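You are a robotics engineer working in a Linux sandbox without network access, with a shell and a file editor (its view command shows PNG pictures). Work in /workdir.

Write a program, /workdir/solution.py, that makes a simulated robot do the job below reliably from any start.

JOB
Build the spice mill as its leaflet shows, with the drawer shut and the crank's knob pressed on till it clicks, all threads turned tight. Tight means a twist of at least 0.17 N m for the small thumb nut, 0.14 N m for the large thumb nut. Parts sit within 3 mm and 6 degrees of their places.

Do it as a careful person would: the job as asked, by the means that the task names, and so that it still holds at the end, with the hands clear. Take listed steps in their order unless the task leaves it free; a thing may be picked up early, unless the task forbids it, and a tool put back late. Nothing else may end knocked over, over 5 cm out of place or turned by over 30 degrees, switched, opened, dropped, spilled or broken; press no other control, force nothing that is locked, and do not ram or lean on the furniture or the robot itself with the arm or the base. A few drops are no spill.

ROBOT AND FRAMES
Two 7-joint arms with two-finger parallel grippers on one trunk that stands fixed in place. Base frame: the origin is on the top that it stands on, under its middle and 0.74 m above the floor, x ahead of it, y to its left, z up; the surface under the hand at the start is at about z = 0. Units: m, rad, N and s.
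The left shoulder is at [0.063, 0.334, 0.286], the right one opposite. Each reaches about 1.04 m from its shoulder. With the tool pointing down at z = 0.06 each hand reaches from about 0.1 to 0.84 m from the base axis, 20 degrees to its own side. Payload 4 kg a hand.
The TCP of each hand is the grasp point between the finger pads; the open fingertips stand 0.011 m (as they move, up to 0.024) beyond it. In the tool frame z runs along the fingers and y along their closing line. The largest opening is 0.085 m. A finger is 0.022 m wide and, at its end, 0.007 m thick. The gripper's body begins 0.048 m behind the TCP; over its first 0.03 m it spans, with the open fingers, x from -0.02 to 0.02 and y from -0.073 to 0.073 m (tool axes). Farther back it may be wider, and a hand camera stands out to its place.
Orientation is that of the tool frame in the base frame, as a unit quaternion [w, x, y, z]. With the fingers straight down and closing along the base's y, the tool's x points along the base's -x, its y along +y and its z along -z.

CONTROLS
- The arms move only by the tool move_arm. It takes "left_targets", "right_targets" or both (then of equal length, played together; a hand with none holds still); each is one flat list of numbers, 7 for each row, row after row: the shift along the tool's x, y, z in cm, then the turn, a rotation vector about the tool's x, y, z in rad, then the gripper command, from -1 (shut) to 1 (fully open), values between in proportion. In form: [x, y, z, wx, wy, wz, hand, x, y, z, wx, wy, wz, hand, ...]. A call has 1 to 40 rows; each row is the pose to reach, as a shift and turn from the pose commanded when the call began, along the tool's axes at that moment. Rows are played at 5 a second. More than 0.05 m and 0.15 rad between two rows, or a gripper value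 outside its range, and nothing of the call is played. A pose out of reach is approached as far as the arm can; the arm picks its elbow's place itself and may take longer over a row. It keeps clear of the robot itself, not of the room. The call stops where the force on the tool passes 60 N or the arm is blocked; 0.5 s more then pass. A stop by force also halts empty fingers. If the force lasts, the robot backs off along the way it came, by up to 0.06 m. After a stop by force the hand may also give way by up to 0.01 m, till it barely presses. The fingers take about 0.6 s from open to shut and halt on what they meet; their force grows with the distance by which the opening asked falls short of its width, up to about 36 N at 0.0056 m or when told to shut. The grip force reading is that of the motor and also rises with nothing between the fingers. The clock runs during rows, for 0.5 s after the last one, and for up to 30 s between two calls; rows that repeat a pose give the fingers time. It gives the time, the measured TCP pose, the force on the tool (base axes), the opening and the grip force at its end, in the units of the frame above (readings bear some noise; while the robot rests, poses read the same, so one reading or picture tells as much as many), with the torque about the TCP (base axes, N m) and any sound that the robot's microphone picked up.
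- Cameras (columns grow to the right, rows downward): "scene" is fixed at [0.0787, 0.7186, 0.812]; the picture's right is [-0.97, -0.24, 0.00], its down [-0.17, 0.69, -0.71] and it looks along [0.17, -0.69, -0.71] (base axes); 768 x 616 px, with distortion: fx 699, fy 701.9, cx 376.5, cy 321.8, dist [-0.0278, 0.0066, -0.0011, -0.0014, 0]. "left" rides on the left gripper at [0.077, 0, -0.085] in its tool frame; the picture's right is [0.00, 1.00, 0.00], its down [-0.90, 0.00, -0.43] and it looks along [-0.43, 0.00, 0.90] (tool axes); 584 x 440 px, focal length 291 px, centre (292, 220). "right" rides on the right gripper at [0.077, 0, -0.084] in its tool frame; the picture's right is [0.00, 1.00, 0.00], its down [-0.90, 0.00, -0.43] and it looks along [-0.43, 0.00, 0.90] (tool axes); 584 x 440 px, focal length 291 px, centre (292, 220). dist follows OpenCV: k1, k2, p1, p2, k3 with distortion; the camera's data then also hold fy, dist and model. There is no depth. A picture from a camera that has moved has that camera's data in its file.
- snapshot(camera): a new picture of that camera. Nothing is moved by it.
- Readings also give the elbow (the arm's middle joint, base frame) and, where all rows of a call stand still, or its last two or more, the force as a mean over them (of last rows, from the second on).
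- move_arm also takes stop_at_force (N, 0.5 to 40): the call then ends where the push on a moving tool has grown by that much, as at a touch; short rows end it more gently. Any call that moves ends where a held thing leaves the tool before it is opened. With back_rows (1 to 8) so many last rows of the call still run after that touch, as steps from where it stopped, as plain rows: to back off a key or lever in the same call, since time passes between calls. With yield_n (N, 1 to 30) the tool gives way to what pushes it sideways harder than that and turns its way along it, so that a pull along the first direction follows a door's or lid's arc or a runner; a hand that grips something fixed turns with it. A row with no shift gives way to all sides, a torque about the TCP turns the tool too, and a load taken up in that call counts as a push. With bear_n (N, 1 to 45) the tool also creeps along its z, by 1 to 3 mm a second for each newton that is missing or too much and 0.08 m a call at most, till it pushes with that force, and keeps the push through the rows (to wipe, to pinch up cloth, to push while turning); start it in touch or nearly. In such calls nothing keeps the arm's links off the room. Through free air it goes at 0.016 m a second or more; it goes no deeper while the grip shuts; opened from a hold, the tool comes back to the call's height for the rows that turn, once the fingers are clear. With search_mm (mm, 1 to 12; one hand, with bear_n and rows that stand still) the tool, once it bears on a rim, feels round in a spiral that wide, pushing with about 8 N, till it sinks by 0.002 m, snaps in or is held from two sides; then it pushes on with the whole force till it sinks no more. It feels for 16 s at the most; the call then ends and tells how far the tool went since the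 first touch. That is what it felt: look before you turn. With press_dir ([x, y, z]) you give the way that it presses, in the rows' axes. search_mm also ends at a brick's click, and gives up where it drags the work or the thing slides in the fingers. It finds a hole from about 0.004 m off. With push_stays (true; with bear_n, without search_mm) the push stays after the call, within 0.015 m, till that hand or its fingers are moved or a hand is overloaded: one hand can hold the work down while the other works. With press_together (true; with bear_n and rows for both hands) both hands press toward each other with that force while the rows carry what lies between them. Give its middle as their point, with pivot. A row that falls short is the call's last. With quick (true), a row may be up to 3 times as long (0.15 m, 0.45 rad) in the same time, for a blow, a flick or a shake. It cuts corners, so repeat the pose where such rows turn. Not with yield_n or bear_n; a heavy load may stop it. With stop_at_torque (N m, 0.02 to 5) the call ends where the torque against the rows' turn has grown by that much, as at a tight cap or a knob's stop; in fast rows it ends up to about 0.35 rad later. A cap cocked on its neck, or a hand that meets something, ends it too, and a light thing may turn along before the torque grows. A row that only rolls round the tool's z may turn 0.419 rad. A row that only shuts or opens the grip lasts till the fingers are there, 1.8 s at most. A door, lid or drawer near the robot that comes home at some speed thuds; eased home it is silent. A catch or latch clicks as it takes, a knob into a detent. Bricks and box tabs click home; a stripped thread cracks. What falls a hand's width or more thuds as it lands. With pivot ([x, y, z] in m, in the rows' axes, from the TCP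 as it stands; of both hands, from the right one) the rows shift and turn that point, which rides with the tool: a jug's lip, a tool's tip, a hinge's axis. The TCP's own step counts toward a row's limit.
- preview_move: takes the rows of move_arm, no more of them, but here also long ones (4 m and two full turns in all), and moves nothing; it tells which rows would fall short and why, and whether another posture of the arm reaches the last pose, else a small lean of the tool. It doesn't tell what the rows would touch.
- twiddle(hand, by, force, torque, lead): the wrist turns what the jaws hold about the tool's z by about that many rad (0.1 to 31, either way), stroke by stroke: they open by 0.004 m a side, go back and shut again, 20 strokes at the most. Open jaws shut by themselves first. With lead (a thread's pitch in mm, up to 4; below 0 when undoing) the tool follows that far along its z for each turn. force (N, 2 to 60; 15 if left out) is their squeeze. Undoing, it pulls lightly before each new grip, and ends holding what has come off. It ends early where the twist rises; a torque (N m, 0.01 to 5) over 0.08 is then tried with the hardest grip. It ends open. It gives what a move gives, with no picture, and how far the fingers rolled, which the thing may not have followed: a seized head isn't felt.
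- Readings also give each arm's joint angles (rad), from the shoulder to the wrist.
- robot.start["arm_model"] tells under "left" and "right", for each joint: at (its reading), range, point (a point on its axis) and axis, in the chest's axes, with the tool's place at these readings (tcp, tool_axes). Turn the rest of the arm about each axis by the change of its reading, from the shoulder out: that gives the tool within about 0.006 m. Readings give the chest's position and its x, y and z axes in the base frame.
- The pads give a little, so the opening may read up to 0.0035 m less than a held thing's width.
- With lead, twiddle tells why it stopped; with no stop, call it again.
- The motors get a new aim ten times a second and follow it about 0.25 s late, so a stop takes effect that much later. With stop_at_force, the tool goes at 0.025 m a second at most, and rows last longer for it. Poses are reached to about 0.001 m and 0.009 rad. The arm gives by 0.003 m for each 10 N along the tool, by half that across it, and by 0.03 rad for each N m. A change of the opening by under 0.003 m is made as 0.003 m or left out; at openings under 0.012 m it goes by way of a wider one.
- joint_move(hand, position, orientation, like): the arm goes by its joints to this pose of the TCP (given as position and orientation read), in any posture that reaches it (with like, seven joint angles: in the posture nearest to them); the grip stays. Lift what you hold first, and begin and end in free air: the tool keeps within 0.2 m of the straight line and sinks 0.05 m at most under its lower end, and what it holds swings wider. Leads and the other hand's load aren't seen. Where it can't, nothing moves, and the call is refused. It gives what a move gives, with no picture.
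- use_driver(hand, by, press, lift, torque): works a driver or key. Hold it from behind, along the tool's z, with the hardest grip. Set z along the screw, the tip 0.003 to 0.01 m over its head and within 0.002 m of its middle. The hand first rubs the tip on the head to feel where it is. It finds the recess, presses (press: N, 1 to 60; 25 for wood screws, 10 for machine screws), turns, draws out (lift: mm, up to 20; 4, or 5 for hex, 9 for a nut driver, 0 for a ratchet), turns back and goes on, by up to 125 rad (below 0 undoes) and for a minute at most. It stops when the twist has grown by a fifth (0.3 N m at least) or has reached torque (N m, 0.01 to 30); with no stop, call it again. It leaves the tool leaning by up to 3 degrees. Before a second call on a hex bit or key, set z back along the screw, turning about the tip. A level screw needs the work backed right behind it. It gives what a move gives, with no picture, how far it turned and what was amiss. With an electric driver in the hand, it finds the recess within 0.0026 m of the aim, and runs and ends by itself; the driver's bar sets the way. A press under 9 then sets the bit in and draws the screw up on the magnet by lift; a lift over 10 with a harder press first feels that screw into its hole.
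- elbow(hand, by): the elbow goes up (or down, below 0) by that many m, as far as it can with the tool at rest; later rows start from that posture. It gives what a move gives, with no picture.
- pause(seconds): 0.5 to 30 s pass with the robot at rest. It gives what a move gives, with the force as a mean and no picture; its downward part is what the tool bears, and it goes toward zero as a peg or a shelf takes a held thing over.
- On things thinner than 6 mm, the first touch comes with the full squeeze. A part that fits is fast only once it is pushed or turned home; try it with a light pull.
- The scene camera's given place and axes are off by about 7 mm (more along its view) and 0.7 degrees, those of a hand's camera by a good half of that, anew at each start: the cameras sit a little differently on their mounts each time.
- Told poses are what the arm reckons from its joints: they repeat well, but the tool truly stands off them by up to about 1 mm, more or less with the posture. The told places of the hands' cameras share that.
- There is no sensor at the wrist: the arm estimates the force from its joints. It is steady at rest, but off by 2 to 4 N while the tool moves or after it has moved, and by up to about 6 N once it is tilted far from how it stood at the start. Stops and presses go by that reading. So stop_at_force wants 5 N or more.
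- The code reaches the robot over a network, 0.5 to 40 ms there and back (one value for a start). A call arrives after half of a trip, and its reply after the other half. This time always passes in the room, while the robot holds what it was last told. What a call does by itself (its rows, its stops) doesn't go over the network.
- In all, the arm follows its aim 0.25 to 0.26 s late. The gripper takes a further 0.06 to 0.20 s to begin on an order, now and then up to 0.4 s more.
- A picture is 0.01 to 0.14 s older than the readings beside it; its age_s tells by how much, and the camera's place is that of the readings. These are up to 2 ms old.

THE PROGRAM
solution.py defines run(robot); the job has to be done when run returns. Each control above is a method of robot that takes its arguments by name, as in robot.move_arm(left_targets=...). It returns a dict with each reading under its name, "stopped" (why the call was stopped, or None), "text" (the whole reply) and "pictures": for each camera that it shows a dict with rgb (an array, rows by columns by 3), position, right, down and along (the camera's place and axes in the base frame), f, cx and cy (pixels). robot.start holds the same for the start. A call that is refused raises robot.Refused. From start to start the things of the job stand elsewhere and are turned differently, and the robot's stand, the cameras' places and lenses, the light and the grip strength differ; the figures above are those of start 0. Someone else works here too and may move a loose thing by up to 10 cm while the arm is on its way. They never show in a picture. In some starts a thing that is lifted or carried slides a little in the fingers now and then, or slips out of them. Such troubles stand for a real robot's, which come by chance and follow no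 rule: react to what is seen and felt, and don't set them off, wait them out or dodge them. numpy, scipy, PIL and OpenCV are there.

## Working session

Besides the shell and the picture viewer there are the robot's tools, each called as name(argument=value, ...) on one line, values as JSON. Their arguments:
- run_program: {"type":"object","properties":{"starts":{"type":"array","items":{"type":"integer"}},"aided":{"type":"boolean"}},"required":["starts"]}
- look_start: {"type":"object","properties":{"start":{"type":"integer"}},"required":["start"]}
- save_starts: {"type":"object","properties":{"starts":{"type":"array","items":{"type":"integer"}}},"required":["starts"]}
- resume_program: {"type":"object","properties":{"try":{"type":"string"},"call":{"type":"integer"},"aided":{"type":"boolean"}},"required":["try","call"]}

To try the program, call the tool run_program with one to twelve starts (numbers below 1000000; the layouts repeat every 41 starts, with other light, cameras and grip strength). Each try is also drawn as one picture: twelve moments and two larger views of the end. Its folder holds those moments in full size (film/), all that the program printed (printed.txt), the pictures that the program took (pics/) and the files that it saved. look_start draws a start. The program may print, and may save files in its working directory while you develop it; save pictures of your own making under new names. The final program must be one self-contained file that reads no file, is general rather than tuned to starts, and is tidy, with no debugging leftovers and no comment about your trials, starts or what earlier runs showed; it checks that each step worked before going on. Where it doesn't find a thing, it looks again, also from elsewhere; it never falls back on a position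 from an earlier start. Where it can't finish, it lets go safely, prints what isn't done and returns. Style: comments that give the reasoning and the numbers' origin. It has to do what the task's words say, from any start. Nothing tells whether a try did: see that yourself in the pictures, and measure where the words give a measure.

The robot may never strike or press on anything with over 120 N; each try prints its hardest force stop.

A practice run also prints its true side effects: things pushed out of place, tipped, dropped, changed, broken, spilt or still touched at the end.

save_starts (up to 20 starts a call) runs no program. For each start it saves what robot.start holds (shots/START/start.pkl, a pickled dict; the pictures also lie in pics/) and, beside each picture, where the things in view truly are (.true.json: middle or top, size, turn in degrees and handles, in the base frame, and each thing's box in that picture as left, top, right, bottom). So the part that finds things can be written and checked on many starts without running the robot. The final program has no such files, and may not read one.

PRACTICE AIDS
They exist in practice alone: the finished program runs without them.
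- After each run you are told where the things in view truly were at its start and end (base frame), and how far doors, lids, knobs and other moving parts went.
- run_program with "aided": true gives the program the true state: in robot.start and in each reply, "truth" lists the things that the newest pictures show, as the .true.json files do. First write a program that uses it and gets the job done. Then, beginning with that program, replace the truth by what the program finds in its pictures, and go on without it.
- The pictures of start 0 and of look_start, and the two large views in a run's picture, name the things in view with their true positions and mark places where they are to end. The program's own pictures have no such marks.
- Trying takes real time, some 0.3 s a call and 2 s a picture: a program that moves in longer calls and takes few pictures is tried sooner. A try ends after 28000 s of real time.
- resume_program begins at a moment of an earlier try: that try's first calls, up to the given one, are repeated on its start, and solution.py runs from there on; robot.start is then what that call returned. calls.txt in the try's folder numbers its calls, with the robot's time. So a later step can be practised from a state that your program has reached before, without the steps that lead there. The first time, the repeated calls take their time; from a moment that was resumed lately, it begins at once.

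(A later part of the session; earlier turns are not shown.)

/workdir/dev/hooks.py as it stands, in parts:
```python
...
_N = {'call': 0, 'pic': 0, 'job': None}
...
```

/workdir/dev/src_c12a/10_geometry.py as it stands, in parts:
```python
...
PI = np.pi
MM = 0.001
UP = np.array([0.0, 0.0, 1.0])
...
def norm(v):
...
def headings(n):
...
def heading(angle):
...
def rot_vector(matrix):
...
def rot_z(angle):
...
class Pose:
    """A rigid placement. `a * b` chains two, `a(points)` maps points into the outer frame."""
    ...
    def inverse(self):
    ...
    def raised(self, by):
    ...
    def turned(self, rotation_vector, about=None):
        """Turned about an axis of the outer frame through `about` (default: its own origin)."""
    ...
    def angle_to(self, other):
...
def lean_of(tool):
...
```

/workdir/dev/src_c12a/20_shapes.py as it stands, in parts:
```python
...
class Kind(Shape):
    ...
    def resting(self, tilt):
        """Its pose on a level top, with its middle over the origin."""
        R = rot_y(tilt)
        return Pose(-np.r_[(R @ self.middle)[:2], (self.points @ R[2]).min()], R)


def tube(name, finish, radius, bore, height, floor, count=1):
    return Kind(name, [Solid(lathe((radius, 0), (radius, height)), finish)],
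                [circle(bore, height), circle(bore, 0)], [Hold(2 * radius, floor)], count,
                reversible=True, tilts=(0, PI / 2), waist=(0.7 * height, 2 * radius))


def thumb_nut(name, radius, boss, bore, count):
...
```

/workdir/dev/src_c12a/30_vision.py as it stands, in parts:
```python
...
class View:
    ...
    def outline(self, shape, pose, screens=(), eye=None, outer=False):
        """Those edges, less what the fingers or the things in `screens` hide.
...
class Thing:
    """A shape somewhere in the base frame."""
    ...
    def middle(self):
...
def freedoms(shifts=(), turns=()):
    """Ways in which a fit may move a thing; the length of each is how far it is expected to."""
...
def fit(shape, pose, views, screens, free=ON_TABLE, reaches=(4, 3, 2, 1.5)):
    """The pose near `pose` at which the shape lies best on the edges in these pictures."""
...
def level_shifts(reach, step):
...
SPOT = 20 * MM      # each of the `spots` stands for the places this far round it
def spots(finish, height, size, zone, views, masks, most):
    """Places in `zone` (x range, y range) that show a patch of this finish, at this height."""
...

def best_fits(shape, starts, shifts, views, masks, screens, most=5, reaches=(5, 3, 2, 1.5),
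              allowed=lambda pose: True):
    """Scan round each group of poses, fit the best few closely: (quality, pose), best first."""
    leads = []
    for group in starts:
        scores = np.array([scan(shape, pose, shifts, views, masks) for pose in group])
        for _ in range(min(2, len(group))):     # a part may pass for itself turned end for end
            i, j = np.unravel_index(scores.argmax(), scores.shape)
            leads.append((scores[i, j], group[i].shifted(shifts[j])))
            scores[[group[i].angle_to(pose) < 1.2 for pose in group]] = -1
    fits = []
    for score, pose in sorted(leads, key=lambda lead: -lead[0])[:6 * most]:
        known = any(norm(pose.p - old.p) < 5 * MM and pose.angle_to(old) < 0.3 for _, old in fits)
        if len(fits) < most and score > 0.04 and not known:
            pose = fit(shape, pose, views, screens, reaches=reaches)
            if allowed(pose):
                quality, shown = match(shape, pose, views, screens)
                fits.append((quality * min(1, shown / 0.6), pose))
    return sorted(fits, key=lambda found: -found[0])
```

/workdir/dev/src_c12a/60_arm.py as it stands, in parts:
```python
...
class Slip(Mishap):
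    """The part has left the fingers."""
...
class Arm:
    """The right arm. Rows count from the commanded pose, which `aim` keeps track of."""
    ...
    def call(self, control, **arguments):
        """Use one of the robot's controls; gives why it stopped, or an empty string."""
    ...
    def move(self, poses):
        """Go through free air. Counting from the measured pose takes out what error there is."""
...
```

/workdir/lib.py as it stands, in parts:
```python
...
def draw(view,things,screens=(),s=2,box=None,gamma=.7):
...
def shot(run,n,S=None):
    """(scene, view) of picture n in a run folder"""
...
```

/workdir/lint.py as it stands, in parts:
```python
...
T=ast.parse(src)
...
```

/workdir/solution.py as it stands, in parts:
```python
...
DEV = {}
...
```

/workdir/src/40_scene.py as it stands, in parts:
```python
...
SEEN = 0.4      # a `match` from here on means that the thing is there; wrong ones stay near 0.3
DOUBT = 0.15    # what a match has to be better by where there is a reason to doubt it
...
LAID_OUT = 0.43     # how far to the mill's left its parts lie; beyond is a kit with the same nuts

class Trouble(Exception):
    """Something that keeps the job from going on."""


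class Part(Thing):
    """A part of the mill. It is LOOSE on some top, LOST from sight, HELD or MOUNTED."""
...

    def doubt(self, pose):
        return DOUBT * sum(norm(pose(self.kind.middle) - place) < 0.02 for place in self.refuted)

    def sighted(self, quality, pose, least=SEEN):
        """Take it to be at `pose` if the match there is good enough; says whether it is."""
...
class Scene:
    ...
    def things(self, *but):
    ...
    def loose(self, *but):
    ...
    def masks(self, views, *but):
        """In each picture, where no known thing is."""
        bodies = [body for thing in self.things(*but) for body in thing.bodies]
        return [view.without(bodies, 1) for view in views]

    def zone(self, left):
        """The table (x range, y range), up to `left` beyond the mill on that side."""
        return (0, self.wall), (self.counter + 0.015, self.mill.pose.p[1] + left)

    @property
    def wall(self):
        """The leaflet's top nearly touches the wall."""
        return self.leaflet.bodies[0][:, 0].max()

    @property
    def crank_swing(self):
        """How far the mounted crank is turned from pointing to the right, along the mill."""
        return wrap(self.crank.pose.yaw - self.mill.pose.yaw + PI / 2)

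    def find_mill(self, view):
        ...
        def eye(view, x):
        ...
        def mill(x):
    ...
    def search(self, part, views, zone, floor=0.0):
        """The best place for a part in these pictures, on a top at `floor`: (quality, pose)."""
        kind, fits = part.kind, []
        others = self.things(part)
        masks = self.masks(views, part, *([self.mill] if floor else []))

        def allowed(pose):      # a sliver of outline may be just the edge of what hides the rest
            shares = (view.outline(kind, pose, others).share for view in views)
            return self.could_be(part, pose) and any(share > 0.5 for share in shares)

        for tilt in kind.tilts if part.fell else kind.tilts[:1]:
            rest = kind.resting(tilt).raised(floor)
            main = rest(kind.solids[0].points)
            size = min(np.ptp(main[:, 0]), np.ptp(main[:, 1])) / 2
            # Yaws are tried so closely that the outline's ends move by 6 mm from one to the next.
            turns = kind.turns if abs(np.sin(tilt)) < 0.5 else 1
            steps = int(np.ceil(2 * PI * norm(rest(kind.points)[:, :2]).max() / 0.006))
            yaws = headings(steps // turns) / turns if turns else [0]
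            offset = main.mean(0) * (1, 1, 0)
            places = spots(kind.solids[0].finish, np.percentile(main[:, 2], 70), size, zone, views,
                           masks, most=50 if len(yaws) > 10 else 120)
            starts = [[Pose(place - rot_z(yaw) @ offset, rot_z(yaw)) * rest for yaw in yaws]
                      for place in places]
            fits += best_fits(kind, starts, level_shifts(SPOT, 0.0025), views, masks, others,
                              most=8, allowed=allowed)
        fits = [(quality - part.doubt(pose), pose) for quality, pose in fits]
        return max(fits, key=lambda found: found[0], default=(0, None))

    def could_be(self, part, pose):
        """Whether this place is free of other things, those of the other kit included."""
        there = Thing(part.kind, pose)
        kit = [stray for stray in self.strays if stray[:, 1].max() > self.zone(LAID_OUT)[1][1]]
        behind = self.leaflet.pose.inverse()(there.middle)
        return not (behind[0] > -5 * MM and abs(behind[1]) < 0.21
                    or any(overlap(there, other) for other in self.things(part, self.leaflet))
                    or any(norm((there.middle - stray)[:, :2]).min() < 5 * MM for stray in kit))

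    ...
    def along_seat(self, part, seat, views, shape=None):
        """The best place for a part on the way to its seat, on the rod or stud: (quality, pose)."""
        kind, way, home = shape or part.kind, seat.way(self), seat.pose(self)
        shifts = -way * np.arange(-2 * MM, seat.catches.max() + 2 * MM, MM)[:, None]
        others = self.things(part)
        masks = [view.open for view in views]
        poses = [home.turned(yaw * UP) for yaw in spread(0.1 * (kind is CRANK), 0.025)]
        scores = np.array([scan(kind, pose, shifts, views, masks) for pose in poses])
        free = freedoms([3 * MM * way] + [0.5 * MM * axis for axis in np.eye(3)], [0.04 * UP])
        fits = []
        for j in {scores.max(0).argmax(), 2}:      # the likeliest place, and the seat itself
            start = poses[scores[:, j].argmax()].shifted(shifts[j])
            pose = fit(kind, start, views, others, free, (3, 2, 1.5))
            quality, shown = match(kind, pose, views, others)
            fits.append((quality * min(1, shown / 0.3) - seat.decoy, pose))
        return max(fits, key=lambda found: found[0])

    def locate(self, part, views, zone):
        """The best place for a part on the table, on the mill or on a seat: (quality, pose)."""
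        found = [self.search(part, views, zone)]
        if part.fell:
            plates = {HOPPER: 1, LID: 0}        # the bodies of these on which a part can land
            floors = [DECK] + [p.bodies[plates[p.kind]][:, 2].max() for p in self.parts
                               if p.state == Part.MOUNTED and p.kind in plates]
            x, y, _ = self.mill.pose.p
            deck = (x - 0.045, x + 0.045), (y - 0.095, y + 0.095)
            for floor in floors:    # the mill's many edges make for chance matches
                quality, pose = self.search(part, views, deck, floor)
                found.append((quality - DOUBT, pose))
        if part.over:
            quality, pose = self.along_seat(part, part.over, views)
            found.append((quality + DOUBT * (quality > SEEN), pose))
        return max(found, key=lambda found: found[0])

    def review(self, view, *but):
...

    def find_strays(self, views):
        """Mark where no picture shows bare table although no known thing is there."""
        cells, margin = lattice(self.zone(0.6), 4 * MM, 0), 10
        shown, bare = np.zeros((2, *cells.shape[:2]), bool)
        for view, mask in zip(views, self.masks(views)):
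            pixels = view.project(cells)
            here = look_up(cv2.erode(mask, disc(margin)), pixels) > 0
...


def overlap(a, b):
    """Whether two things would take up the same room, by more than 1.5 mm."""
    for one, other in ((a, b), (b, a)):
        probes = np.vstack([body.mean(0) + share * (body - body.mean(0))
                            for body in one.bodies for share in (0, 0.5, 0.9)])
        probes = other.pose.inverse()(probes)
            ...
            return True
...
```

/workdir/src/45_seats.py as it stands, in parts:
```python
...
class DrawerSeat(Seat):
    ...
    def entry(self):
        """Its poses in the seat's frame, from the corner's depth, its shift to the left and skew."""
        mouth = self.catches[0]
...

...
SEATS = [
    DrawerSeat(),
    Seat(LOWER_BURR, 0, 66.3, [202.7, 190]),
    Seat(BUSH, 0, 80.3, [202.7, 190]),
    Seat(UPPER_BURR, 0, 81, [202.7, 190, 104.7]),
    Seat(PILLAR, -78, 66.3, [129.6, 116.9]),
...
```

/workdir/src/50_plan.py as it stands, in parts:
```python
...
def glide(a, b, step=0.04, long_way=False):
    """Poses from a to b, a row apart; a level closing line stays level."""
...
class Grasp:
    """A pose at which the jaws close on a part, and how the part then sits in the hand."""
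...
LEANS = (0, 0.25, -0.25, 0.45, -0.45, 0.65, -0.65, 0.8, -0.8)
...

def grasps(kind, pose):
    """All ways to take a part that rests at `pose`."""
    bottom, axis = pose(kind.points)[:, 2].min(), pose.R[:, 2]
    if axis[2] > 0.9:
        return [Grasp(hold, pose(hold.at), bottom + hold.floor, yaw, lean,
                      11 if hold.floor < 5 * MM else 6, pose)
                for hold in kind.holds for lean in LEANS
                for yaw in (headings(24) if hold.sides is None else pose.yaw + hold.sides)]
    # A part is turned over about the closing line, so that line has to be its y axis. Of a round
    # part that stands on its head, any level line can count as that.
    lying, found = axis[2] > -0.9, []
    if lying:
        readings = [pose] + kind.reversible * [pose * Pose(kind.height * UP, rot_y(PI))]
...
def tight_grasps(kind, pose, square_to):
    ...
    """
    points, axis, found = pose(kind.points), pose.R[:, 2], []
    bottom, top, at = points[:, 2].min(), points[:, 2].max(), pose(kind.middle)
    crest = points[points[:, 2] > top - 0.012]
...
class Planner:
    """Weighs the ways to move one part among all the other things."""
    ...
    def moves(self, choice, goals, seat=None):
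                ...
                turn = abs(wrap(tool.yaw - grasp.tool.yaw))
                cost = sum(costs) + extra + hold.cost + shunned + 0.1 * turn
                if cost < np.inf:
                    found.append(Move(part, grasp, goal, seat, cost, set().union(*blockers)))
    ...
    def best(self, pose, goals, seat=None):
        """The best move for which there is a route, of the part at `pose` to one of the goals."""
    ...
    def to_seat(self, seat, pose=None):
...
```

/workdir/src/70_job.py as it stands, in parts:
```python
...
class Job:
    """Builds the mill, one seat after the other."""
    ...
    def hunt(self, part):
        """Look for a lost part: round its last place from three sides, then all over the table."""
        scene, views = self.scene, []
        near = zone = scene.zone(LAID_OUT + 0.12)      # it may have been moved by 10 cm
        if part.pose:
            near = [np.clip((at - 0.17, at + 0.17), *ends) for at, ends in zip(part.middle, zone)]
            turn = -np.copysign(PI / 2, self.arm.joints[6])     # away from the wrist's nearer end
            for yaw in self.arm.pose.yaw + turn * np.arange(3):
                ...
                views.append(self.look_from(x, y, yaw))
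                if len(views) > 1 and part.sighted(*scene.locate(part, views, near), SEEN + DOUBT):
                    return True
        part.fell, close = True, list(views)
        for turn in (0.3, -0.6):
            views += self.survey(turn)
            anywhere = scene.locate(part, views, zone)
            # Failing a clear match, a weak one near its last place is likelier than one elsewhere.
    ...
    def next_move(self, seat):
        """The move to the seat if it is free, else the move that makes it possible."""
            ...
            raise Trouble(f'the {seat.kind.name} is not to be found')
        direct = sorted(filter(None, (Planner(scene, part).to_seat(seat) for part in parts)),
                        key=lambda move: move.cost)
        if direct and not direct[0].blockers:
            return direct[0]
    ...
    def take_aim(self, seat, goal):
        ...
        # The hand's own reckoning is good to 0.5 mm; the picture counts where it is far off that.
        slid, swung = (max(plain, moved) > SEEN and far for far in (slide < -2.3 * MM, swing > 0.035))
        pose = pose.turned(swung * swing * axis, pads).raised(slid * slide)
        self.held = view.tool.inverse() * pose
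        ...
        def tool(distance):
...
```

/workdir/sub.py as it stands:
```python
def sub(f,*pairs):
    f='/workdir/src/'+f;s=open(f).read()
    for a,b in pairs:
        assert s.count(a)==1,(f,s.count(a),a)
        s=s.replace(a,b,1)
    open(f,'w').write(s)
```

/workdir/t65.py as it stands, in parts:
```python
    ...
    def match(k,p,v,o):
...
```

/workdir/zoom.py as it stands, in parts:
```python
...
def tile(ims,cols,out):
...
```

```bash
cd /workdir && cat > t66.py <<'EOF'
exec(open('lib.py').read())
def hunt_views(run,k=0,n=3):
    L=open(f'runs/{run}/log.txt').read().split('\n');i=[j for j,l in enumerate(L) if l.startswith('HUNT')][k]
    ns=[int(l.split()[0]) for l in L[i:] if l.endswith('PIC')][:n]
    S,V=shot(run,ns[0]);Vs=[V]+[shot(run,m,S)[1] for m in ns[1:]]
    name=L[i][5:].split(' [')[0].split(' None')[0]
    p=next(p for p in S.parts if p.kind.name==name and p.state==Part.LOST)
    return S,Vs,p
if __name__=='__main__':
  ims=[]
  for run in ('033_start55','033_start57'):
    S,Vs,p=hunt_views(run);k=p.kind;others=S.things(p);masks=S.masks(Vs,p)
    near=[(a-.17,a+.17) for a in p.middle[:2]];best=[]
    for tilt in (0,.2,-.2):
        t=time.time();rest=k.resting(tilt);main=rest(k.solids[0].points);offset=main.mean(0)*(1,1,0)
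        places=spots('wood',.034,.027,near,Vs,masks,50)
        starts=[[Pose(pl-rot_z(y)@offset,rot_z(y))*rest for y in headings(57)] for pl in places]
        fits=best_fits(k,starts,level_shifts(SPOT,.0025),Vs,masks,others,most=8)
        for q,f in fits[:4]:
            free=freedoms(5*MM*np.eye(3),0.1*np.eye(3));g=fit(k,f,Vs,others,free,(5,3,3,3,2,2,1.5));q2=match(k,g,Vs,others)[0];best.append((q2,g))
            print(run,tilt,len(places),round(q,2),np.round(f(k.middle),3),round(f.yaw,2),S.could_be(p,f),'->',round(q2,2),np.round(g(k.middle),3),round(g.yaw,2),g.R[2],S.could_be(p,g),round(time.time()-t))
    g=max(best,key=lambda b:b[0])[1]
    ims+=[draw(V,[Thing(k,g)],others,s=None,box='auto') for V in Vs]
  tile(ims,3,'v/a.png')
EOF
export OMP_NUM_THREADS=1 OPENBLAS_NUM_THREADS=1; python t66.py
```

```text
033_start55 0 15 0.51 [ 0.277 -0.057  0.019] 2.63 False -> 0.68 [ 0.279 -0.056  0.027] 2.68 [-0.061 -0.07   0.996] False 4
033_start55 0 15 0.42 [ 0.263 -0.05   0.019] -0.52 False -> 0.49 [ 0.265 -0.049  0.022] -0.47 [0.179 0.048 0.983] False 4
033_start55 0 15 0.41 [ 0.273 -0.055  0.019] 2.66 False -> 0.64 [ 0.278 -0.055  0.025] 2.67 [-0.102 -0.043  0.994] False 4
033_start55 0 15 0.36 [ 0.285 -0.063  0.019] 2.59 False -> 0.39 [ 0.286 -0.062  0.021] 2.59 [ 0.048 -0.     0.999] False 4
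033_start55 0.2 15 0.59 [ 0.279 -0.055  0.028] 2.71 False -> 0.66 [ 0.279 -0.056  0.028] 2.69 [-0.129 -0.032  0.991] False 4
033_start55 0.2 15 0.39 [ 0.259 -0.047  0.028] -0.44 False -> 0.53 [ 0.26  -0.047  0.026] -0.45 [-0.026  0.074  0.997] False 4
033_start55 0.2 15 0.33 [ 0.272 -0.052  0.028] 2.75 False -> 0.46 [ 0.275 -0.053  0.027] 2.72 [-0.197 -0.014  0.98 ] False 4
033_start55 0.2 15 0.33 [ 0.289 -0.061  0.028] 2.68 False -> 0.35 [ 0.289 -0.061  0.03 ] 2.68 [-0.225 -0.013  0.974] False 4
033_start55 -0.2 15 0.5 [ 0.265 -0.049  0.025] -0.46 False -> 0.49 [ 0.266 -0.049  0.023] -0.46 [0.213 0.048 0.976] False 4
033_start55 -0.2 15 0.47 [ 0.276 -0.055  0.025] 2.65 False -> 0.66 [ 0.279 -0.056  0.027] 2.69 [-0.041 -0.076  0.996] False 4
033_start55 -0.2 15 0.39 [ 0.272 -0.054  0.025] 2.65 False -> 0.58 [ 0.276 -0.054  0.026] 2.69 [ 0.008 -0.06   0.998] False 4
033_start55 -0.2 15 0.34 [ 0.285 -0.061  0.025] 2.57 False -> 0.37 [ 0.285 -0.06   0.026] 2.63 [ 0.009 -0.013  1.   ] False 4
033_start57 0 14 0.6 [ 0.32  -0.209  0.019] -2.86 False -> 0.66 [ 0.319 -0.21   0.021] -2.86 [-0.046  0.052  0.998] False 4
033_start57 0 14 0.6 [ 0.3   -0.215  0.019] 0.29 False -> 0.65 [ 0.301 -0.215  0.021] 0.28 [ 0.033 -0.036  0.999] False 4
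033_start57 0 14 0.53 [ 0.319 -0.215  0.019] -2.95 False -> 0.62 [ 0.319 -0.211  0.021] -2.9 [-0.04   0.066  0.997] False 4
033_start57 0 14 0.48 [ 0.302 -0.218  0.019] 0.17 False -> 0.62 [ 0.302 -0.216  0.022] 0.23 [ 0.056 -0.041  0.998] False 4
033_start57 0.2 14 0.62 [ 0.321 -0.21   0.028] -2.89 False -> 0.68 [ 0.32  -0.211  0.026] -2.88 [-0.147  0.044  0.988] False 4
033_start57 0.2 14 0.59 [ 0.325 -0.209  0.028] -2.88 False -> 0.68 [ 0.323 -0.21   0.027] -2.88 [-0.087  0.051  0.995] False 4
033_start57 0.2 14 0.44 [ 0.332 -0.207  0.028] -2.89 False -> 0.43 [ 0.332 -0.207  0.028] -2.92 [-0.237  0.04   0.971] False 4
033_start57 0.2 14 0.41 [ 0.303 -0.216  0.028] 0.32 False -> 0.57 [ 0.302 -0.216  0.024] 0.31 [-0.026 -0.052  0.998] False 4
033_start57 -0.2 14 0.65 [ 0.304 -0.215  0.025] 0.26 True -> 0.7 [ 0.303 -0.215  0.024] 0.26 [ 0.154 -0.046  0.987] True 4
033_start57 -0.2 14 0.49 [ 0.319 -0.21   0.025] -2.87 False -> 0.66 [ 0.322 -0.21   0.025] -2.86 [-0.041  0.049  0.998] False 4
033_start57 -0.2 14 0.45 [ 0.31  -0.213  0.025] 0.23 False -> 0.51 [ 0.309 -0.213  0.022] 0.23 [ 0.266 -0.023  0.964] False 4
033_start57 -0.2 14 0.38 [ 0.319 -0.214  0.025] -2.83 False -> 0.51 [ 0.319 -0.212  0.024] -2.82 [0.12  0.05  0.992] False 4
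```

View /workdir/v/a.png

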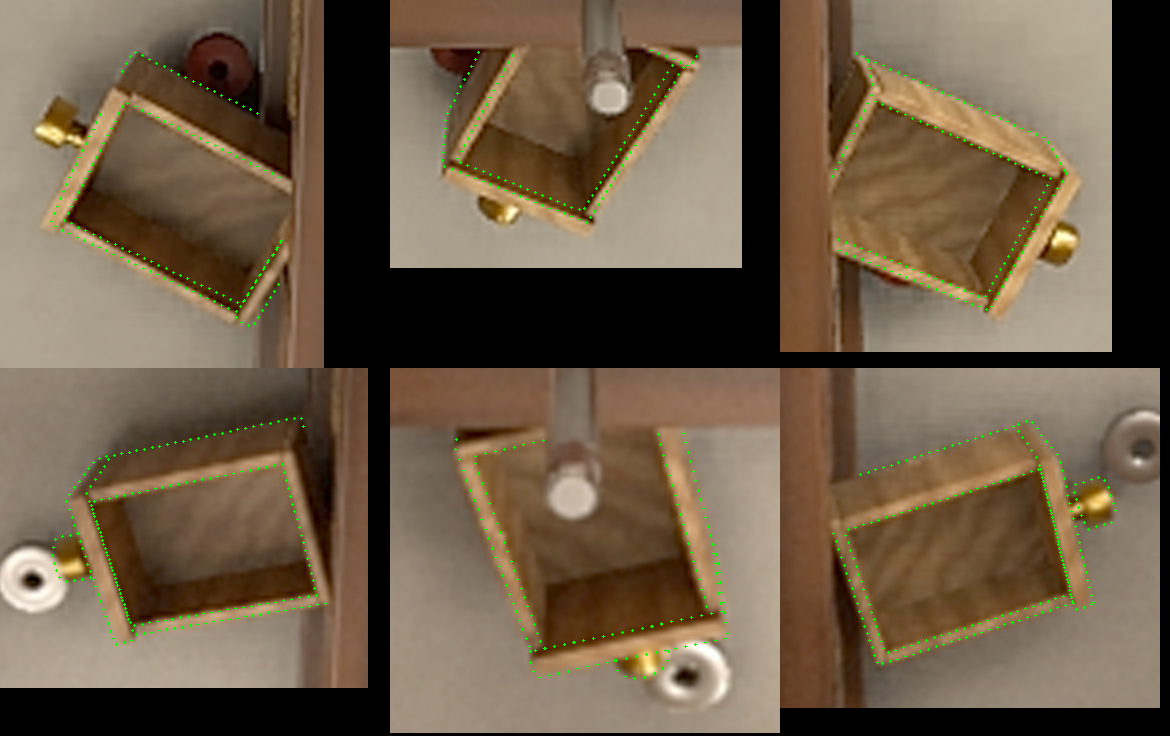

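```bash
cd /workdir && cat > e.py <<'EOF'
from sub import sub
sub('40_scene.py',
('''        fits = [(quality - part.doubt(pose), pose) for quality, pose in fits]
        return max(fits, key=lambda found: found[0], default=(0, None))

    def could_be(self, part, pose):
        """Whether this place is free of other things, those of the other kit included."""
''','''        fits = sorted(((quality - doubt(pose), pose) for quality, pose in fits), key=worth)
        for _, pose in fits[-2:] if part.fell else ():
            starts = [[propped] for propped in kind.propped(pose)]
            fits += [(quality - doubt(pose) - DOUBT / 2, pose) for quality, pose in best_fits(
                kind, starts, level_shifts(0.012, 0.002), views, masks, others, allowed=allowed)]
        return max(fits, key=worth, default=(0, None))

    def could_be(self, part, pose):
        """Whether this place is mostly free of other things, those of the other kit included."""
'''),
('''        for tilt in kind.tilts if part.fell else kind.tilts[:1]:
''','''        def doubt(pose):
            cuts_in = any(overlap(Thing(kind, pose), other, 0.9) for other in others)
            return part.doubt(pose) + DOUBT * cuts_in

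        for tilt in kind.tilts if part.fell else kind.tilts[:1]:
'''),
('''                    or any(overlap(there, other) for other in self.things(part, self.leaflet))
''','''                    or any(overlap(there, other, 0.5) for other in self.things(part))
'''),
('''def overlap(a, b):
    """Whether two things would take up the same room, by more than 1.5 mm."""
''','''def overlap(a, b, size):
    """Whether either of two things, its bodies shrunk to this size, is 1.5 mm deep in the other."""
'''),
('for share in (0, 0.5, 0.9)])','for share in (0, size / 2, size)])'),
('''        return max(fits, key=lambda found: found[0])
''','''        return max(fits, key=worth)
'''),
('''        return max(found, key=lambda found: found[0])
''','''        return max(found, key=worth)
'''),
('''    def find_strays(self, views):
''','''    def follow_knocked(self, fallen, views):
        """Find again the parts near a fallen one that these pictures don't show at their places."""
        for part in self.loose():
            quality, shown = match(part.kind, part.pose, views, self.things(part))
            if norm((part.middle - fallen.middle)[:2]) < 0.25 and shown > 0.8 and quality < SEEN:
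                part.state = Part.LOST
                part.sighted(*self.search(part, views, self.round(part, 0.06)))

    def find_strays(self, views):
'''),
('''    @property
    def wall(self):
''','''    def round(self, part, reach):
        """The table (x range, y range) within this reach of where the part was last."""
        return [np.clip((at - reach, at + reach), *ends)
                for at, ends in zip(part.middle, self.zone(STRAYED))]

    @property
    def wall(self):
'''),
('''

class Trouble(''','''STRAYED = 0.55      # and how far one may have got by being moved

class Trouble('''),
('''moved

class Trouble(''','''moved


class Trouble('''),
)
sub('30_vision.py',
('''def best_fits(''','''def worth(found):
    return found[0]


def best_fits('''),
('sorted(leads, key=lambda lead: -lead[0])','sorted(leads, key=worth, reverse=True)'),
('sorted(fits, key=lambda found: -found[0])','sorted(fits, key=worth, reverse=True)'))
sub('20_shapes.py',
('''        return Pose(-np.r_[(R @ self.middle)[:2], (self.points @ R[2]).min()], R)
''','''        return Pose(-np.r_[(R @ self.middle)[:2], (self.points @ R[2]).min()], R)

    def propped(self, pose):
        """Poses like `pose`, had it landed with one side or wholly on a flat part or the foot."""
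        bottom = pose(self.points)[:, 2].min()
        tipped = [pose.turned(0.2 * heading(pose.yaw + PI / 2 + side), pose(self.middle))
                  for side in headings(4 if abs(pose.R[2, 2]) > 0.9 else 2)]
        return [pose.raised(0.01)] + [p.raised(bottom - p(self.points)[:, 2].min()) for p in tipped]
'''))
sub('70_job.py',
('''        scene, views = self.scene, []
        near = zone = scene.zone(LAID_OUT + 0.12)      # it may have been moved by 10 cm
        if part.pose:
            near = [np.clip((at - 0.17, at + 0.17), *ends) for at, ends in zip(part.middle, zone)]
''','''        scene, views = self.scene, []
        if part.pose:
            near = scene.round(part, 0.17)
'''),
('''                if len(views) > 1 and part.sighted(*scene.locate(part, views, near), SEEN + DOUBT):
                    return True
''','''                if len(views) > 1:
                    scene.follow_knocked(part, views)
                    if part.sighted(*scene.locate(part, views, near), SEEN + DOUBT):
                        return True
'''),
('scene.locate(part, views, zone)','scene.locate(part, views, scene.zone(STRAYED))'),
('''        slid, swung = (max(plain, moved) > SEEN and far for far in (slide < -2.3 * MM, swing > 0.035))
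''','''        seen = max(plain, moved) > SEEN
        slid, swung = seen and slide < -2.3 * MM, seen and swing > 0.035
'''))
sub('45_seats.py',
('''"""Its poses in the seat's frame, from the corner's depth, its shift to the left and skew."""''',
'''"""Its poses in the seat's frame, from the corner's depth, its leftward shift and skew."""'''))
EOF
python e.py; python lint.py | tail -1; sed -n 25,135p src/10_geometry.py; grep -n "STRAYED =" -B2 -A4 src/40_scene.py
```

```text
long [] lines 2342 triple blank 0
    return np.array(values, float)


def norm(v):
    return np.linalg.norm(v, axis=-1)


def wrap(angle, period=2 * PI):
    """The angle, brought into half a period either side of zero."""
    return (angle + period / 2) % period - period / 2


def spread(reach, step):
    """Evenly spaced values from -reach to reach, zero among them."""
    n = int(round(reach / step))
    return np.arange(-n, n + 1) * step


def lattice(zone, step, height):
    """Level points, in rows and columns, all over a zone (x range, y range)."""
    return np.stack(np.meshgrid(*(np.arange(*ends, step) for ends in zone), [height]), -1)[:, :, 0]


def headings(n):
    return np.arange(n) * 2 * PI / n


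def heading(angle):
    return vec(np.cos(angle), np.sin(angle), 0)


def rot(rotation_vector):
    return cv2.Rodrigues(np.array(rotation_vector, float))[0]


def rot_vector(matrix):
    return Rotation.from_matrix(matrix).as_rotvec()


def rot_y(angle):
    return rot([0, angle, 0])


def rot_z(angle):
    return rot([0, 0, angle])


class Pose:
    """A rigid placement. `a * b` chains two, `a(points)` maps points into the outer frame."""

    def __init__(self, p=(0, 0, 0), R=None):
        self.p = np.array(p, float)
        self.R = np.eye(3) if R is None else R

    def __mul__(self, other):
        return Pose(self(other.p), self.R @ other.R)

    def __call__(self, points):
        return np.asarray(points, float) @ self.R.T + self.p

    def inverse(self):
        return Pose(-self.R.T @ self.p, self.R.T)

    def shifted(self, by):
        return Pose(self.p + by, self.R)

    def raised(self, by):
        return self.shifted(by * UP)

    def at_height(self, z):
        return self.raised(z - self.p[2])

    def turned(self, rotation_vector, about=None):
        """Turned about an axis of the outer frame through `about` (default: its own origin)."""
        about = self.p if about is None else about
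        turn = rot(rotation_vector)
        return Pose(about + turn @ (self.p - about), turn @ self.R)

    def nudged(self, six, about=None):
        """Shifted by the first three numbers and turned by the last three, in outer axes."""
        return self.turned(six[3:6], about).shifted(six[:3])

    def angle_to(self, other):
        return norm(rot_vector(self.R.T @ other.R))

    @property
    def yaw(self):
        """Heading of the frame, read from its y axis: that stays level under a lean."""
        return np.arctan2(-self.R[0, 1], self.R[1, 1])


def tool_pose(p, yaw, lean=0.0, cant=0.0):
    """Fingers down, the camera looking toward `yaw`.

    `lean` tips the tool about its closing line; above zero the camera goes to the upper side.
    `cant` tips the closing line itself, which only an empty hand can afford.
    """
    return Pose(p, rot_z(yaw) @ rot([cant, 0, 0]) @ rot_y(lean) @ np.diag([-1.0, 1.0, -1.0]))


def lean_of(tool):
    return np.arctan2(tool.R[2, 0], -tool.R[2, 2])


def angles_of(tool):
    return vec(tool.yaw, lean_of(tool), np.arcsin(tool.R[2, 1]))


def tilt_of(tool):
    return np.arccos(min(1, -tool.R[2, 2]))

6-FELT = 0.25     # enough where the hand has felt the thing go on; an empty seat stays under 0.2
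7-LAID_OUT = 0.43     # how far to the mill's left its parts lie; beyond is a kit with the same nuts
8:STRAYED = 0.55      # and how far one may have got by being moved
9-
10-
11-class Trouble(Exception):
12-    """Something that keeps the job from going on."""
```

```bash
cd /workdir && cat > e.py <<'EOF'
from sub import sub
sub('50_plan.py',
('''def grasps(kind, pose):
    """All ways to take a part that rests at `pose`."""
    bottom, axis = pose(kind.points)[:, 2].min(), pose.R[:, 2]
    if axis[2] > 0.9:
        return [Grasp(hold, pose(hold.at), bottom + hold.floor, yaw, lean,
                      11 if hold.floor < 5 * MM else 6, pose)
                for hold in kind.holds for lean in LEANS
                for yaw in (headings(24) if hold.sides is None else pose.yaw + hold.sides)]
''','''def levelled(pose, about):
    """A propped part as the jaws will right it, by turning it about this point of its own."""
    axis = pose.R[:, 2]
    return pose.turned(np.cross(axis, UP) * np.sign(axis[2]) * (abs(axis[2]) > 0.9), pose(about))


def grasps(kind, pose):
    """All ways to take a part that rests at `pose`."""
    found = []
    if pose.R[2, 2] > 0.9:
        for hold in kind.holds:
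            level = levelled(pose, hold.at + hold.floor * UP)
            found += [Grasp(hold, level(hold.at), level.p[2] + hold.floor, yaw, lean,
                            11 if hold.floor < 5 * MM else 6, level) for lean in LEANS
                      for yaw in (headings(24) if hold.sides is None else level.yaw + hold.sides)]
        return found
'''),
('''    lying, found = axis[2] > -0.9, []
''','''    pose = levelled(pose, kind.middle)
    lying, bottom = pose.R[2, 2] > -0.9, pose(kind.points)[:, 2].min()
'''),
('''    points, axis, found = pose(kind.points), pose.R[:, 2], []
''','''    pose = levelled(pose, kind.middle)
    points, axis, found = pose(kind.points), pose.R[:, 2], []
'''))
sub('40_scene.py',
('''    def doubt(self, pose):
''','''    @property
    def propped(self):
        """Whether it leans on something. By how much is known only roughly."""
        return min(abs(self.pose.R[2, 2] - np.cos(tilt)) for tilt in self.kind.tilts) > 0.01

    def doubt(self, pose):
'''))
sub('70_job.py',
('''        direct = sorted(filter(None, (Planner(scene, part).to_seat(seat) for part in parts)),
                        key=lambda move: move.cost)
''','''        direct = [Planner(scene, part).to_seat(seat) for part in parts if not part.propped]
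        direct = sorted(filter(None, direct), key=lambda move: move.cost)
'''))
EOF
python e.py; python lint.py | tail -1
cat > t67.py <<'EOF'
# replay a hunt's close views and dry-plan on: t67.py run k [n]
exec(open('t66.py').read().split("if __name__")[0])
NM={v:k for k,v in TN.items()}
def replay(run,k,n=2,plan=True):
    S,Vs,p=hunt_views(run,k,n);t=time.time();before={q:q.middle for q in S.loose()}
    S.follow_knocked(p,Vs)
    for q,m in before.items():
        if q.state!=Part.LOOSE or norm(q.middle-m)>1e-6: print('  knocked',q.kind.name,q.state,np.round((q.middle-m)*1e3))
    q,pose=S.locate(p,Vs,S.round(p,.17));T=Vs[-1].truth;T=T if isinstance(T,list) else T['things']
    print(run,p.kind.name,round(q,2),pose and np.round(pose(p.kind.middle),3),pose and round(pose.yaw,2),pose and pose.R[2],[t['centre'] for t in T if t['name']==NM[p.kind]],round(time.time()-t))
    ims=[draw(V,[Thing(p.kind,pose)],S.things(p),s=None,box='auto') for V in Vs if len(V.outline(p.kind,pose,S.things(p)).pixels)>8] if pose else []
    if p.sighted(q,pose) and plan:
        J=Job.__new__(Job);J.scene=S;seat=next(s for i,s in enumerate(SEATS) if s.kind is p.kind and i not in S.d['seated'])
        for n in range(6):
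            try: m=J.next_move(seat)
            except (Trouble,Mishap) as e: print('  !!',e);break
            print('  ',m.part.kind.name,'seat' if m.seat else 'aside',round(m.cost,1),'hold',round(m.grasp.hold.width*1e3,1),np.round(m.grasp.tool.p*1e3),round(m.grasp.tool.yaw,2),round(lean_of(m.grasp.tool),2),'up',round(m.goal.R[2,2],1))
            if m.seat: break
            m.part.pose=m.goal.raised(-m.goal(m.part.kind.points)[:,2].min())
    return ims
if __name__=='__main__':
    ims=[]
    for a in sys.argv[1:]:
        run,*r=a.split(',');ims+=replay(run,*map(int,r))
    if ims: tile(ims,4,'v/a.png')
EOF
export OMP_NUM_THREADS=1 OPENBLAS_NUM_THREADS=1; python t67.py 033_start55,0 033_start57,0 033_start58,1 032_start49,0,3
```

```text
long [] lines 2357 triple blank 0
  knocked washer 0 [28. 12.  0.]
  knocked pillar 0 [ 1. -2.  0.]
033_start55 drawer 0.32 [ 0.262 -0.05   0.019] -0.52 [0. 0. 1.] [[0.263, -0.049, 0.026]] 5
033_start57 drawer 0.57 [ 0.303 -0.214  0.025] 0.27 [ 0.199 -0.     0.98 ] [[0.304, -0.214, 0.025]] 4
   drawer aside 0.9 hold 6.0 [ 275. -219.   57.] 1.84 0.25 up 1.0
   drawer seat 4.7 hold 6.0 [194. -65.  56.] -0.78 -0.25 up 1.0
  knocked lid 0 [-13.  12.   0.]
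033_start58 upper burr 0.66 [ 0.501 -0.372  0.016] 1.15 [-0.985  0.    -0.174] [[0.501, -0.372, 0.016]] 12
   upper burr aside 4.6 hold 19.0 [ 485. -408.   59.] 2.79 0.0 up -0.2
   upper burr aside 2.3 hold 20.0 [ 341. -804.   29.] 1.15 0.8 up 1.0
   upper burr seat 0.0 hold 14.0 [ 336. -817.  111.] 0.1 0.0 up 1.0
032_start49 upper burr 0.47 [ 0.574 -0.124  0.016] 1.4 [-0.985  0.    -0.174] [[0.57, -0.124, 0.016]] 18
   upper burr aside 4.8 hold 17.4 [ 567. -162.   60.] -0.17 0.0 up -0.2
   upper burr aside 2.6 hold 20.0 [259.  67.  29.] -1.74 -0.8 up 1.0
   upper burr seat 0.0 hold 14.0 [256.  53. 111.] 2.97 0.0 up 1.0
```

```bash
cd /workdir && cat > e.py <<'EOF'
from sub import sub
sub('50_plan.py',
('''                cost = sum(costs) + extra + hold.cost + shunned + 0.1 * turn
''','''                cost = sum(costs[:2]) + max(costs[2:]) + extra + hold.cost + shunned + 0.1 * turn
'''))
sub('40_scene.py',
('''        def doubt(pose):
            cuts_in = any(overlap(Thing(kind, pose), other, 0.9) for other in others)
            return part.doubt(pose) + DOUBT * cuts_in

''','''        def cuts_in(pose):      # then it must rather lie on that thing
            return any(overlap(Thing(kind, pose), other, 0.9) for other in others)

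'''),
('''        fits = sorted(((quality - doubt(pose), pose) for quality, pose in fits), key=worth)
        for _, pose in fits[-2:] if part.fell else ():
            starts = [[propped] for propped in kind.propped(pose)]
            fits += [(quality - doubt(pose) - DOUBT / 2, pose) for quality, pose in best_fits(
                kind, starts, level_shifts(0.012, 0.002), views, masks, others, allowed=allowed)]
        return max(fits, key=worth, default=(0, None))
''','''        likeliest = sorted(fits, key=worth)[-2:] if part.fell else []
        starts = [[propped] for _, pose in likeliest for propped in kind.propped(pose)]
        fits = [(quality - DOUBT * cuts_in(pose), pose) for quality, pose in fits]
        fits += [(quality - DOUBT / 2, pose) for quality, pose in best_fits(
            kind, starts, level_shifts(0.012, 0.002), views, masks, others, allowed=allowed)]
        fits = [(quality - part.doubt(pose), pose) for quality, pose in fits]
        return max(fits, key=worth, default=(0, None))
'''))
EOF
python e.py; python lint.py | tail -1; export OMP_NUM_THREADS=1 OPENBLAS_NUM_THREADS=1; python t67.py 033_start55,0 033_start55,0,3 033_start57,0 ; cat t60.py
```

```text
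long [] lines 2357 triple blank 0
  knocked washer 0 [28. 12.  0.]
  knocked pillar 0 [ 1. -2.  0.]
033_start55 drawer 0.46 [ 0.265 -0.049  0.025] -0.47 [0.199 0.    0.98 ] [[0.263, -0.049, 0.026]] 5
   drawer aside 0.3 hold 55.4 [246. -39.  39.] -0.47 0.0 up 1.0
   drawer seat 0.6 hold 55.4 [204. 266.  38.] -1.52 0.0 up 1.0
  knocked washer 1 [0. 0. 0.]
033_start55 drawer 0.43 [ 0.262 -0.048  0.029] -0.43 [0. 0. 1.] [[0.263, -0.049, 0.026]] 7
   drawer seat 0.5 hold 55.4 [242. -39.  48.] -0.43 0.0 up 1.0
033_start57 drawer 0.57 [ 0.303 -0.214  0.025] 0.27 [ 0.199 -0.     0.98 ] [[0.304, -0.214, 0.025]] 4
   drawer aside 0.9 hold 6.0 [ 275. -219.   57.] 1.84 0.25 up 1.0
   drawer seat 1.7 hold 6.0 [194. -65.  56.] 2.36 0.25 up 1.0
from lib import *
def hunt(run,ns,name,i=0,near=None):
    S,V=shot(run,ns[0]);Vs=[shot(run,n,S)[1] for n in ns]
    P=[p for p in S.parts if p.kind.name==name and p.state==Part.LOST][0];P.fell=True
    zone=S.zone(LAID_OUT+.12)
    if near: zone=[np.clip((at - 0.17, at + 0.17), *ends) for at, ends in zip(P.middle, zone)]
    t=time.time();q,pose=S.search(P,Vs,zone);print(run,name,'%.2f'%q,pose(P.kind.middle)*1e3,pose.R[:,2],'%.1fs'%(time.time()-t))
hunt('031_start38',[222,225],'pillar',near=1)
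hunt('031_start33',[471,474,477],'collar',near=1)
hunt('031_start33',[471,474,477,480,483,486,489,492,495],'collar')
hunt('031_start33',[502,505],'collar',near=1)
for n in (245,308,312,372,376):
    S,V=shot('031_start7',n);P=part_of(S,'hopper');t=time.time();q,pose=S.refit(P,[V]);print(n,q,pose.p*1e3,np.degrees(pose.yaw),time.time()-t)
```

```bash
cd /workdir && cat > e.py <<'EOF'
from sub import sub
sub('40_scene.py',
('''        """Whether it leans on something. By how much is known only roughly."""
        return min(abs(self.pose.R[2, 2] - np.cos(tilt)) for tilt in self.kind.tilts) > 0.01
''','''        """Whether it has landed on something low. How it lies is then known only roughly."""
        tipped = min(abs(self.pose.R[2, 2] - np.cos(tilt)) for tilt in self.kind.tilts) > 0.01
        return tipped or 5 * MM < self.pose(self.kind.points)[:, 2].min() < 0.02
'''),
('''        for part in self.loose():
            quality, shown''','''        for part in self.loose() if fallen.fell else ():
            quality, shown'''))
EOF
python e.py; python lint.py | tail -1
cat > dev/x7.py <<'EOF'

# practice harness: open the jaws on the way now and then, to exercise the recovery
_move = Arm.move
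_rng = None
def _dropping_move(self, poses):
    global _rng
    J = _N['job']; m = J.move
    if not (m and J.held and poses is m.way_over): return _move(self, poses)
    if _rng is None: _rng = np.random.default_rng(int(abs(J.scene.mill.pose.p[0]) * 1e7))
    if _rng.random() > DEV.get('p', 0.4) or getattr(m.part, 'dropped', False): return _move(self, poses)
    m.part.dropped = True; self.aim = self.pose
    rows = [row for a, b in zip([self.aim] + poses, poses) for row in glide(a, b)]
    rows = [r for r in itertools.takewhile(lambda r: self.aim.angle_to(r) < 2.5, rows)][:36]
    k = int(_rng.integers(1, 5) if _rng.random() < .55 else _rng.integers(len(rows)))
    rows = (rows + rows[-1:] * 3)[:k + 2]; back = self.aim.inverse()
    flat = [np.r_[100 * s.p, rot_vector(s.R), -1 if i < k else m.grasp.hold.opening / 0.0425 - 1] for i, s in enumerate(back * r for r in rows)]
    self.call('move_arm', right_targets=np.ravel(flat).tolist())
    raise Slip('HARNESS row %d' % k)
Arm.move = _dropping_move
EOF
export OMP_NUM_THREADS=1 OPENBLAS_NUM_THREADS=1; (timeout 570 python t22.py $(seq 0 19) > o1.txt 2>&1 &); timeout 570 python t22.py $(seq 20 39); sleep 20; cat o1.txt; python build.py extra=dev/x7.py p=0.45
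```

```text
long [] lines 2358 triple blank 0
39 [ 0.34 -0.06] >drawer >upper bur >burr ring >large thu >knob | 17s max 5
```

```bash
cd /workdir && ls && wc -l src/*.py solution.py && cat build.py && ls runs | tail -20
```

```text
L
LL
LQ
a.txt
b.txt
build.py
c.txt
cal.pkl
cal.py
dev
e.py
geo.py
lib.py
lint.py
log.txt
millfit.py
mont.py
o1.txt
o2.txt
partfit.py
pics
rectify.py
runs
shots
solution.py
src
start0
stats.py
stats2.py
strips.pkl
sub.py
t1.py
t10.py
t11.py
t12.py
t13.py
t14.py
t15.py
t16.py
t17.py
t18.py
t19.py
t2.py
t20.py
t21.py
t22.py
t23.py
t24.py
t25.py
t26.py
t27.py
t28.py
t29.py
t3.py
t30.py
t31.py
t32.py
t33.py
t34.py
t35.py
t36.py
t37.py
t38.py
t39.py
t4.py
t40.py
t41.py
t42.py
t43.py
t44.py
t45.py
t46.py
t47.py
t48.py
t49.py
t5.py
t50.py
t51.py
t52.py
t53.py
t54.py
t55.py
t56.py
t57.py
t58.py
t59.py
t6.py
t60.py
t61.py
t62.py
t63.py
t64.py
t65.py
t66.py
t67.py
t7.py
t8.py
t9.py
v
zoom.py
   135 src/10_geometry.py
   265 src/20_shapes.py
   351 src/30_vision.py
   283 src/40_scene.py
   174 src/45_seats.py
   397 src/50_plan.py
   165 src/60_arm.py
   588 src/70_job.py
  2488 solution.py
  4846 total
"""build.py [final] [key=value ...] ; resume=runs/xxx/cNNN.pkl"""
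import sys,glob,base64,zlib
src=''.join(open(f).read() for f in sorted(glob.glob('/workdir/src/*.py')))
if 'final' not in sys.argv:
    dev={}
    for a in sys.argv[1:]:
        k,v=a.split('=');dev[k]=base64.b64encode(zlib.compress(open(v,'rb').read())).decode() if k=='resume' else v if k=='extra' else eval(v)
    src+=f'\nDEV = {dev!r}\n'+open('/workdir/dev/hooks.py').read()
    if 'extra' in dev: src+=open(dev['extra']).read()
compile(src,'solution.py','exec');open('/workdir/solution.py','w').write(src)
032_start46
032_start47
032_start48
032_start49
032_start50
032_start51
032_start52
032_start53
033_start49
033_start53
033_start54
033_start55
033_start56
033_start57
033_start58
033_start59
033_start60
033_start61
033_start62
033_start63
```

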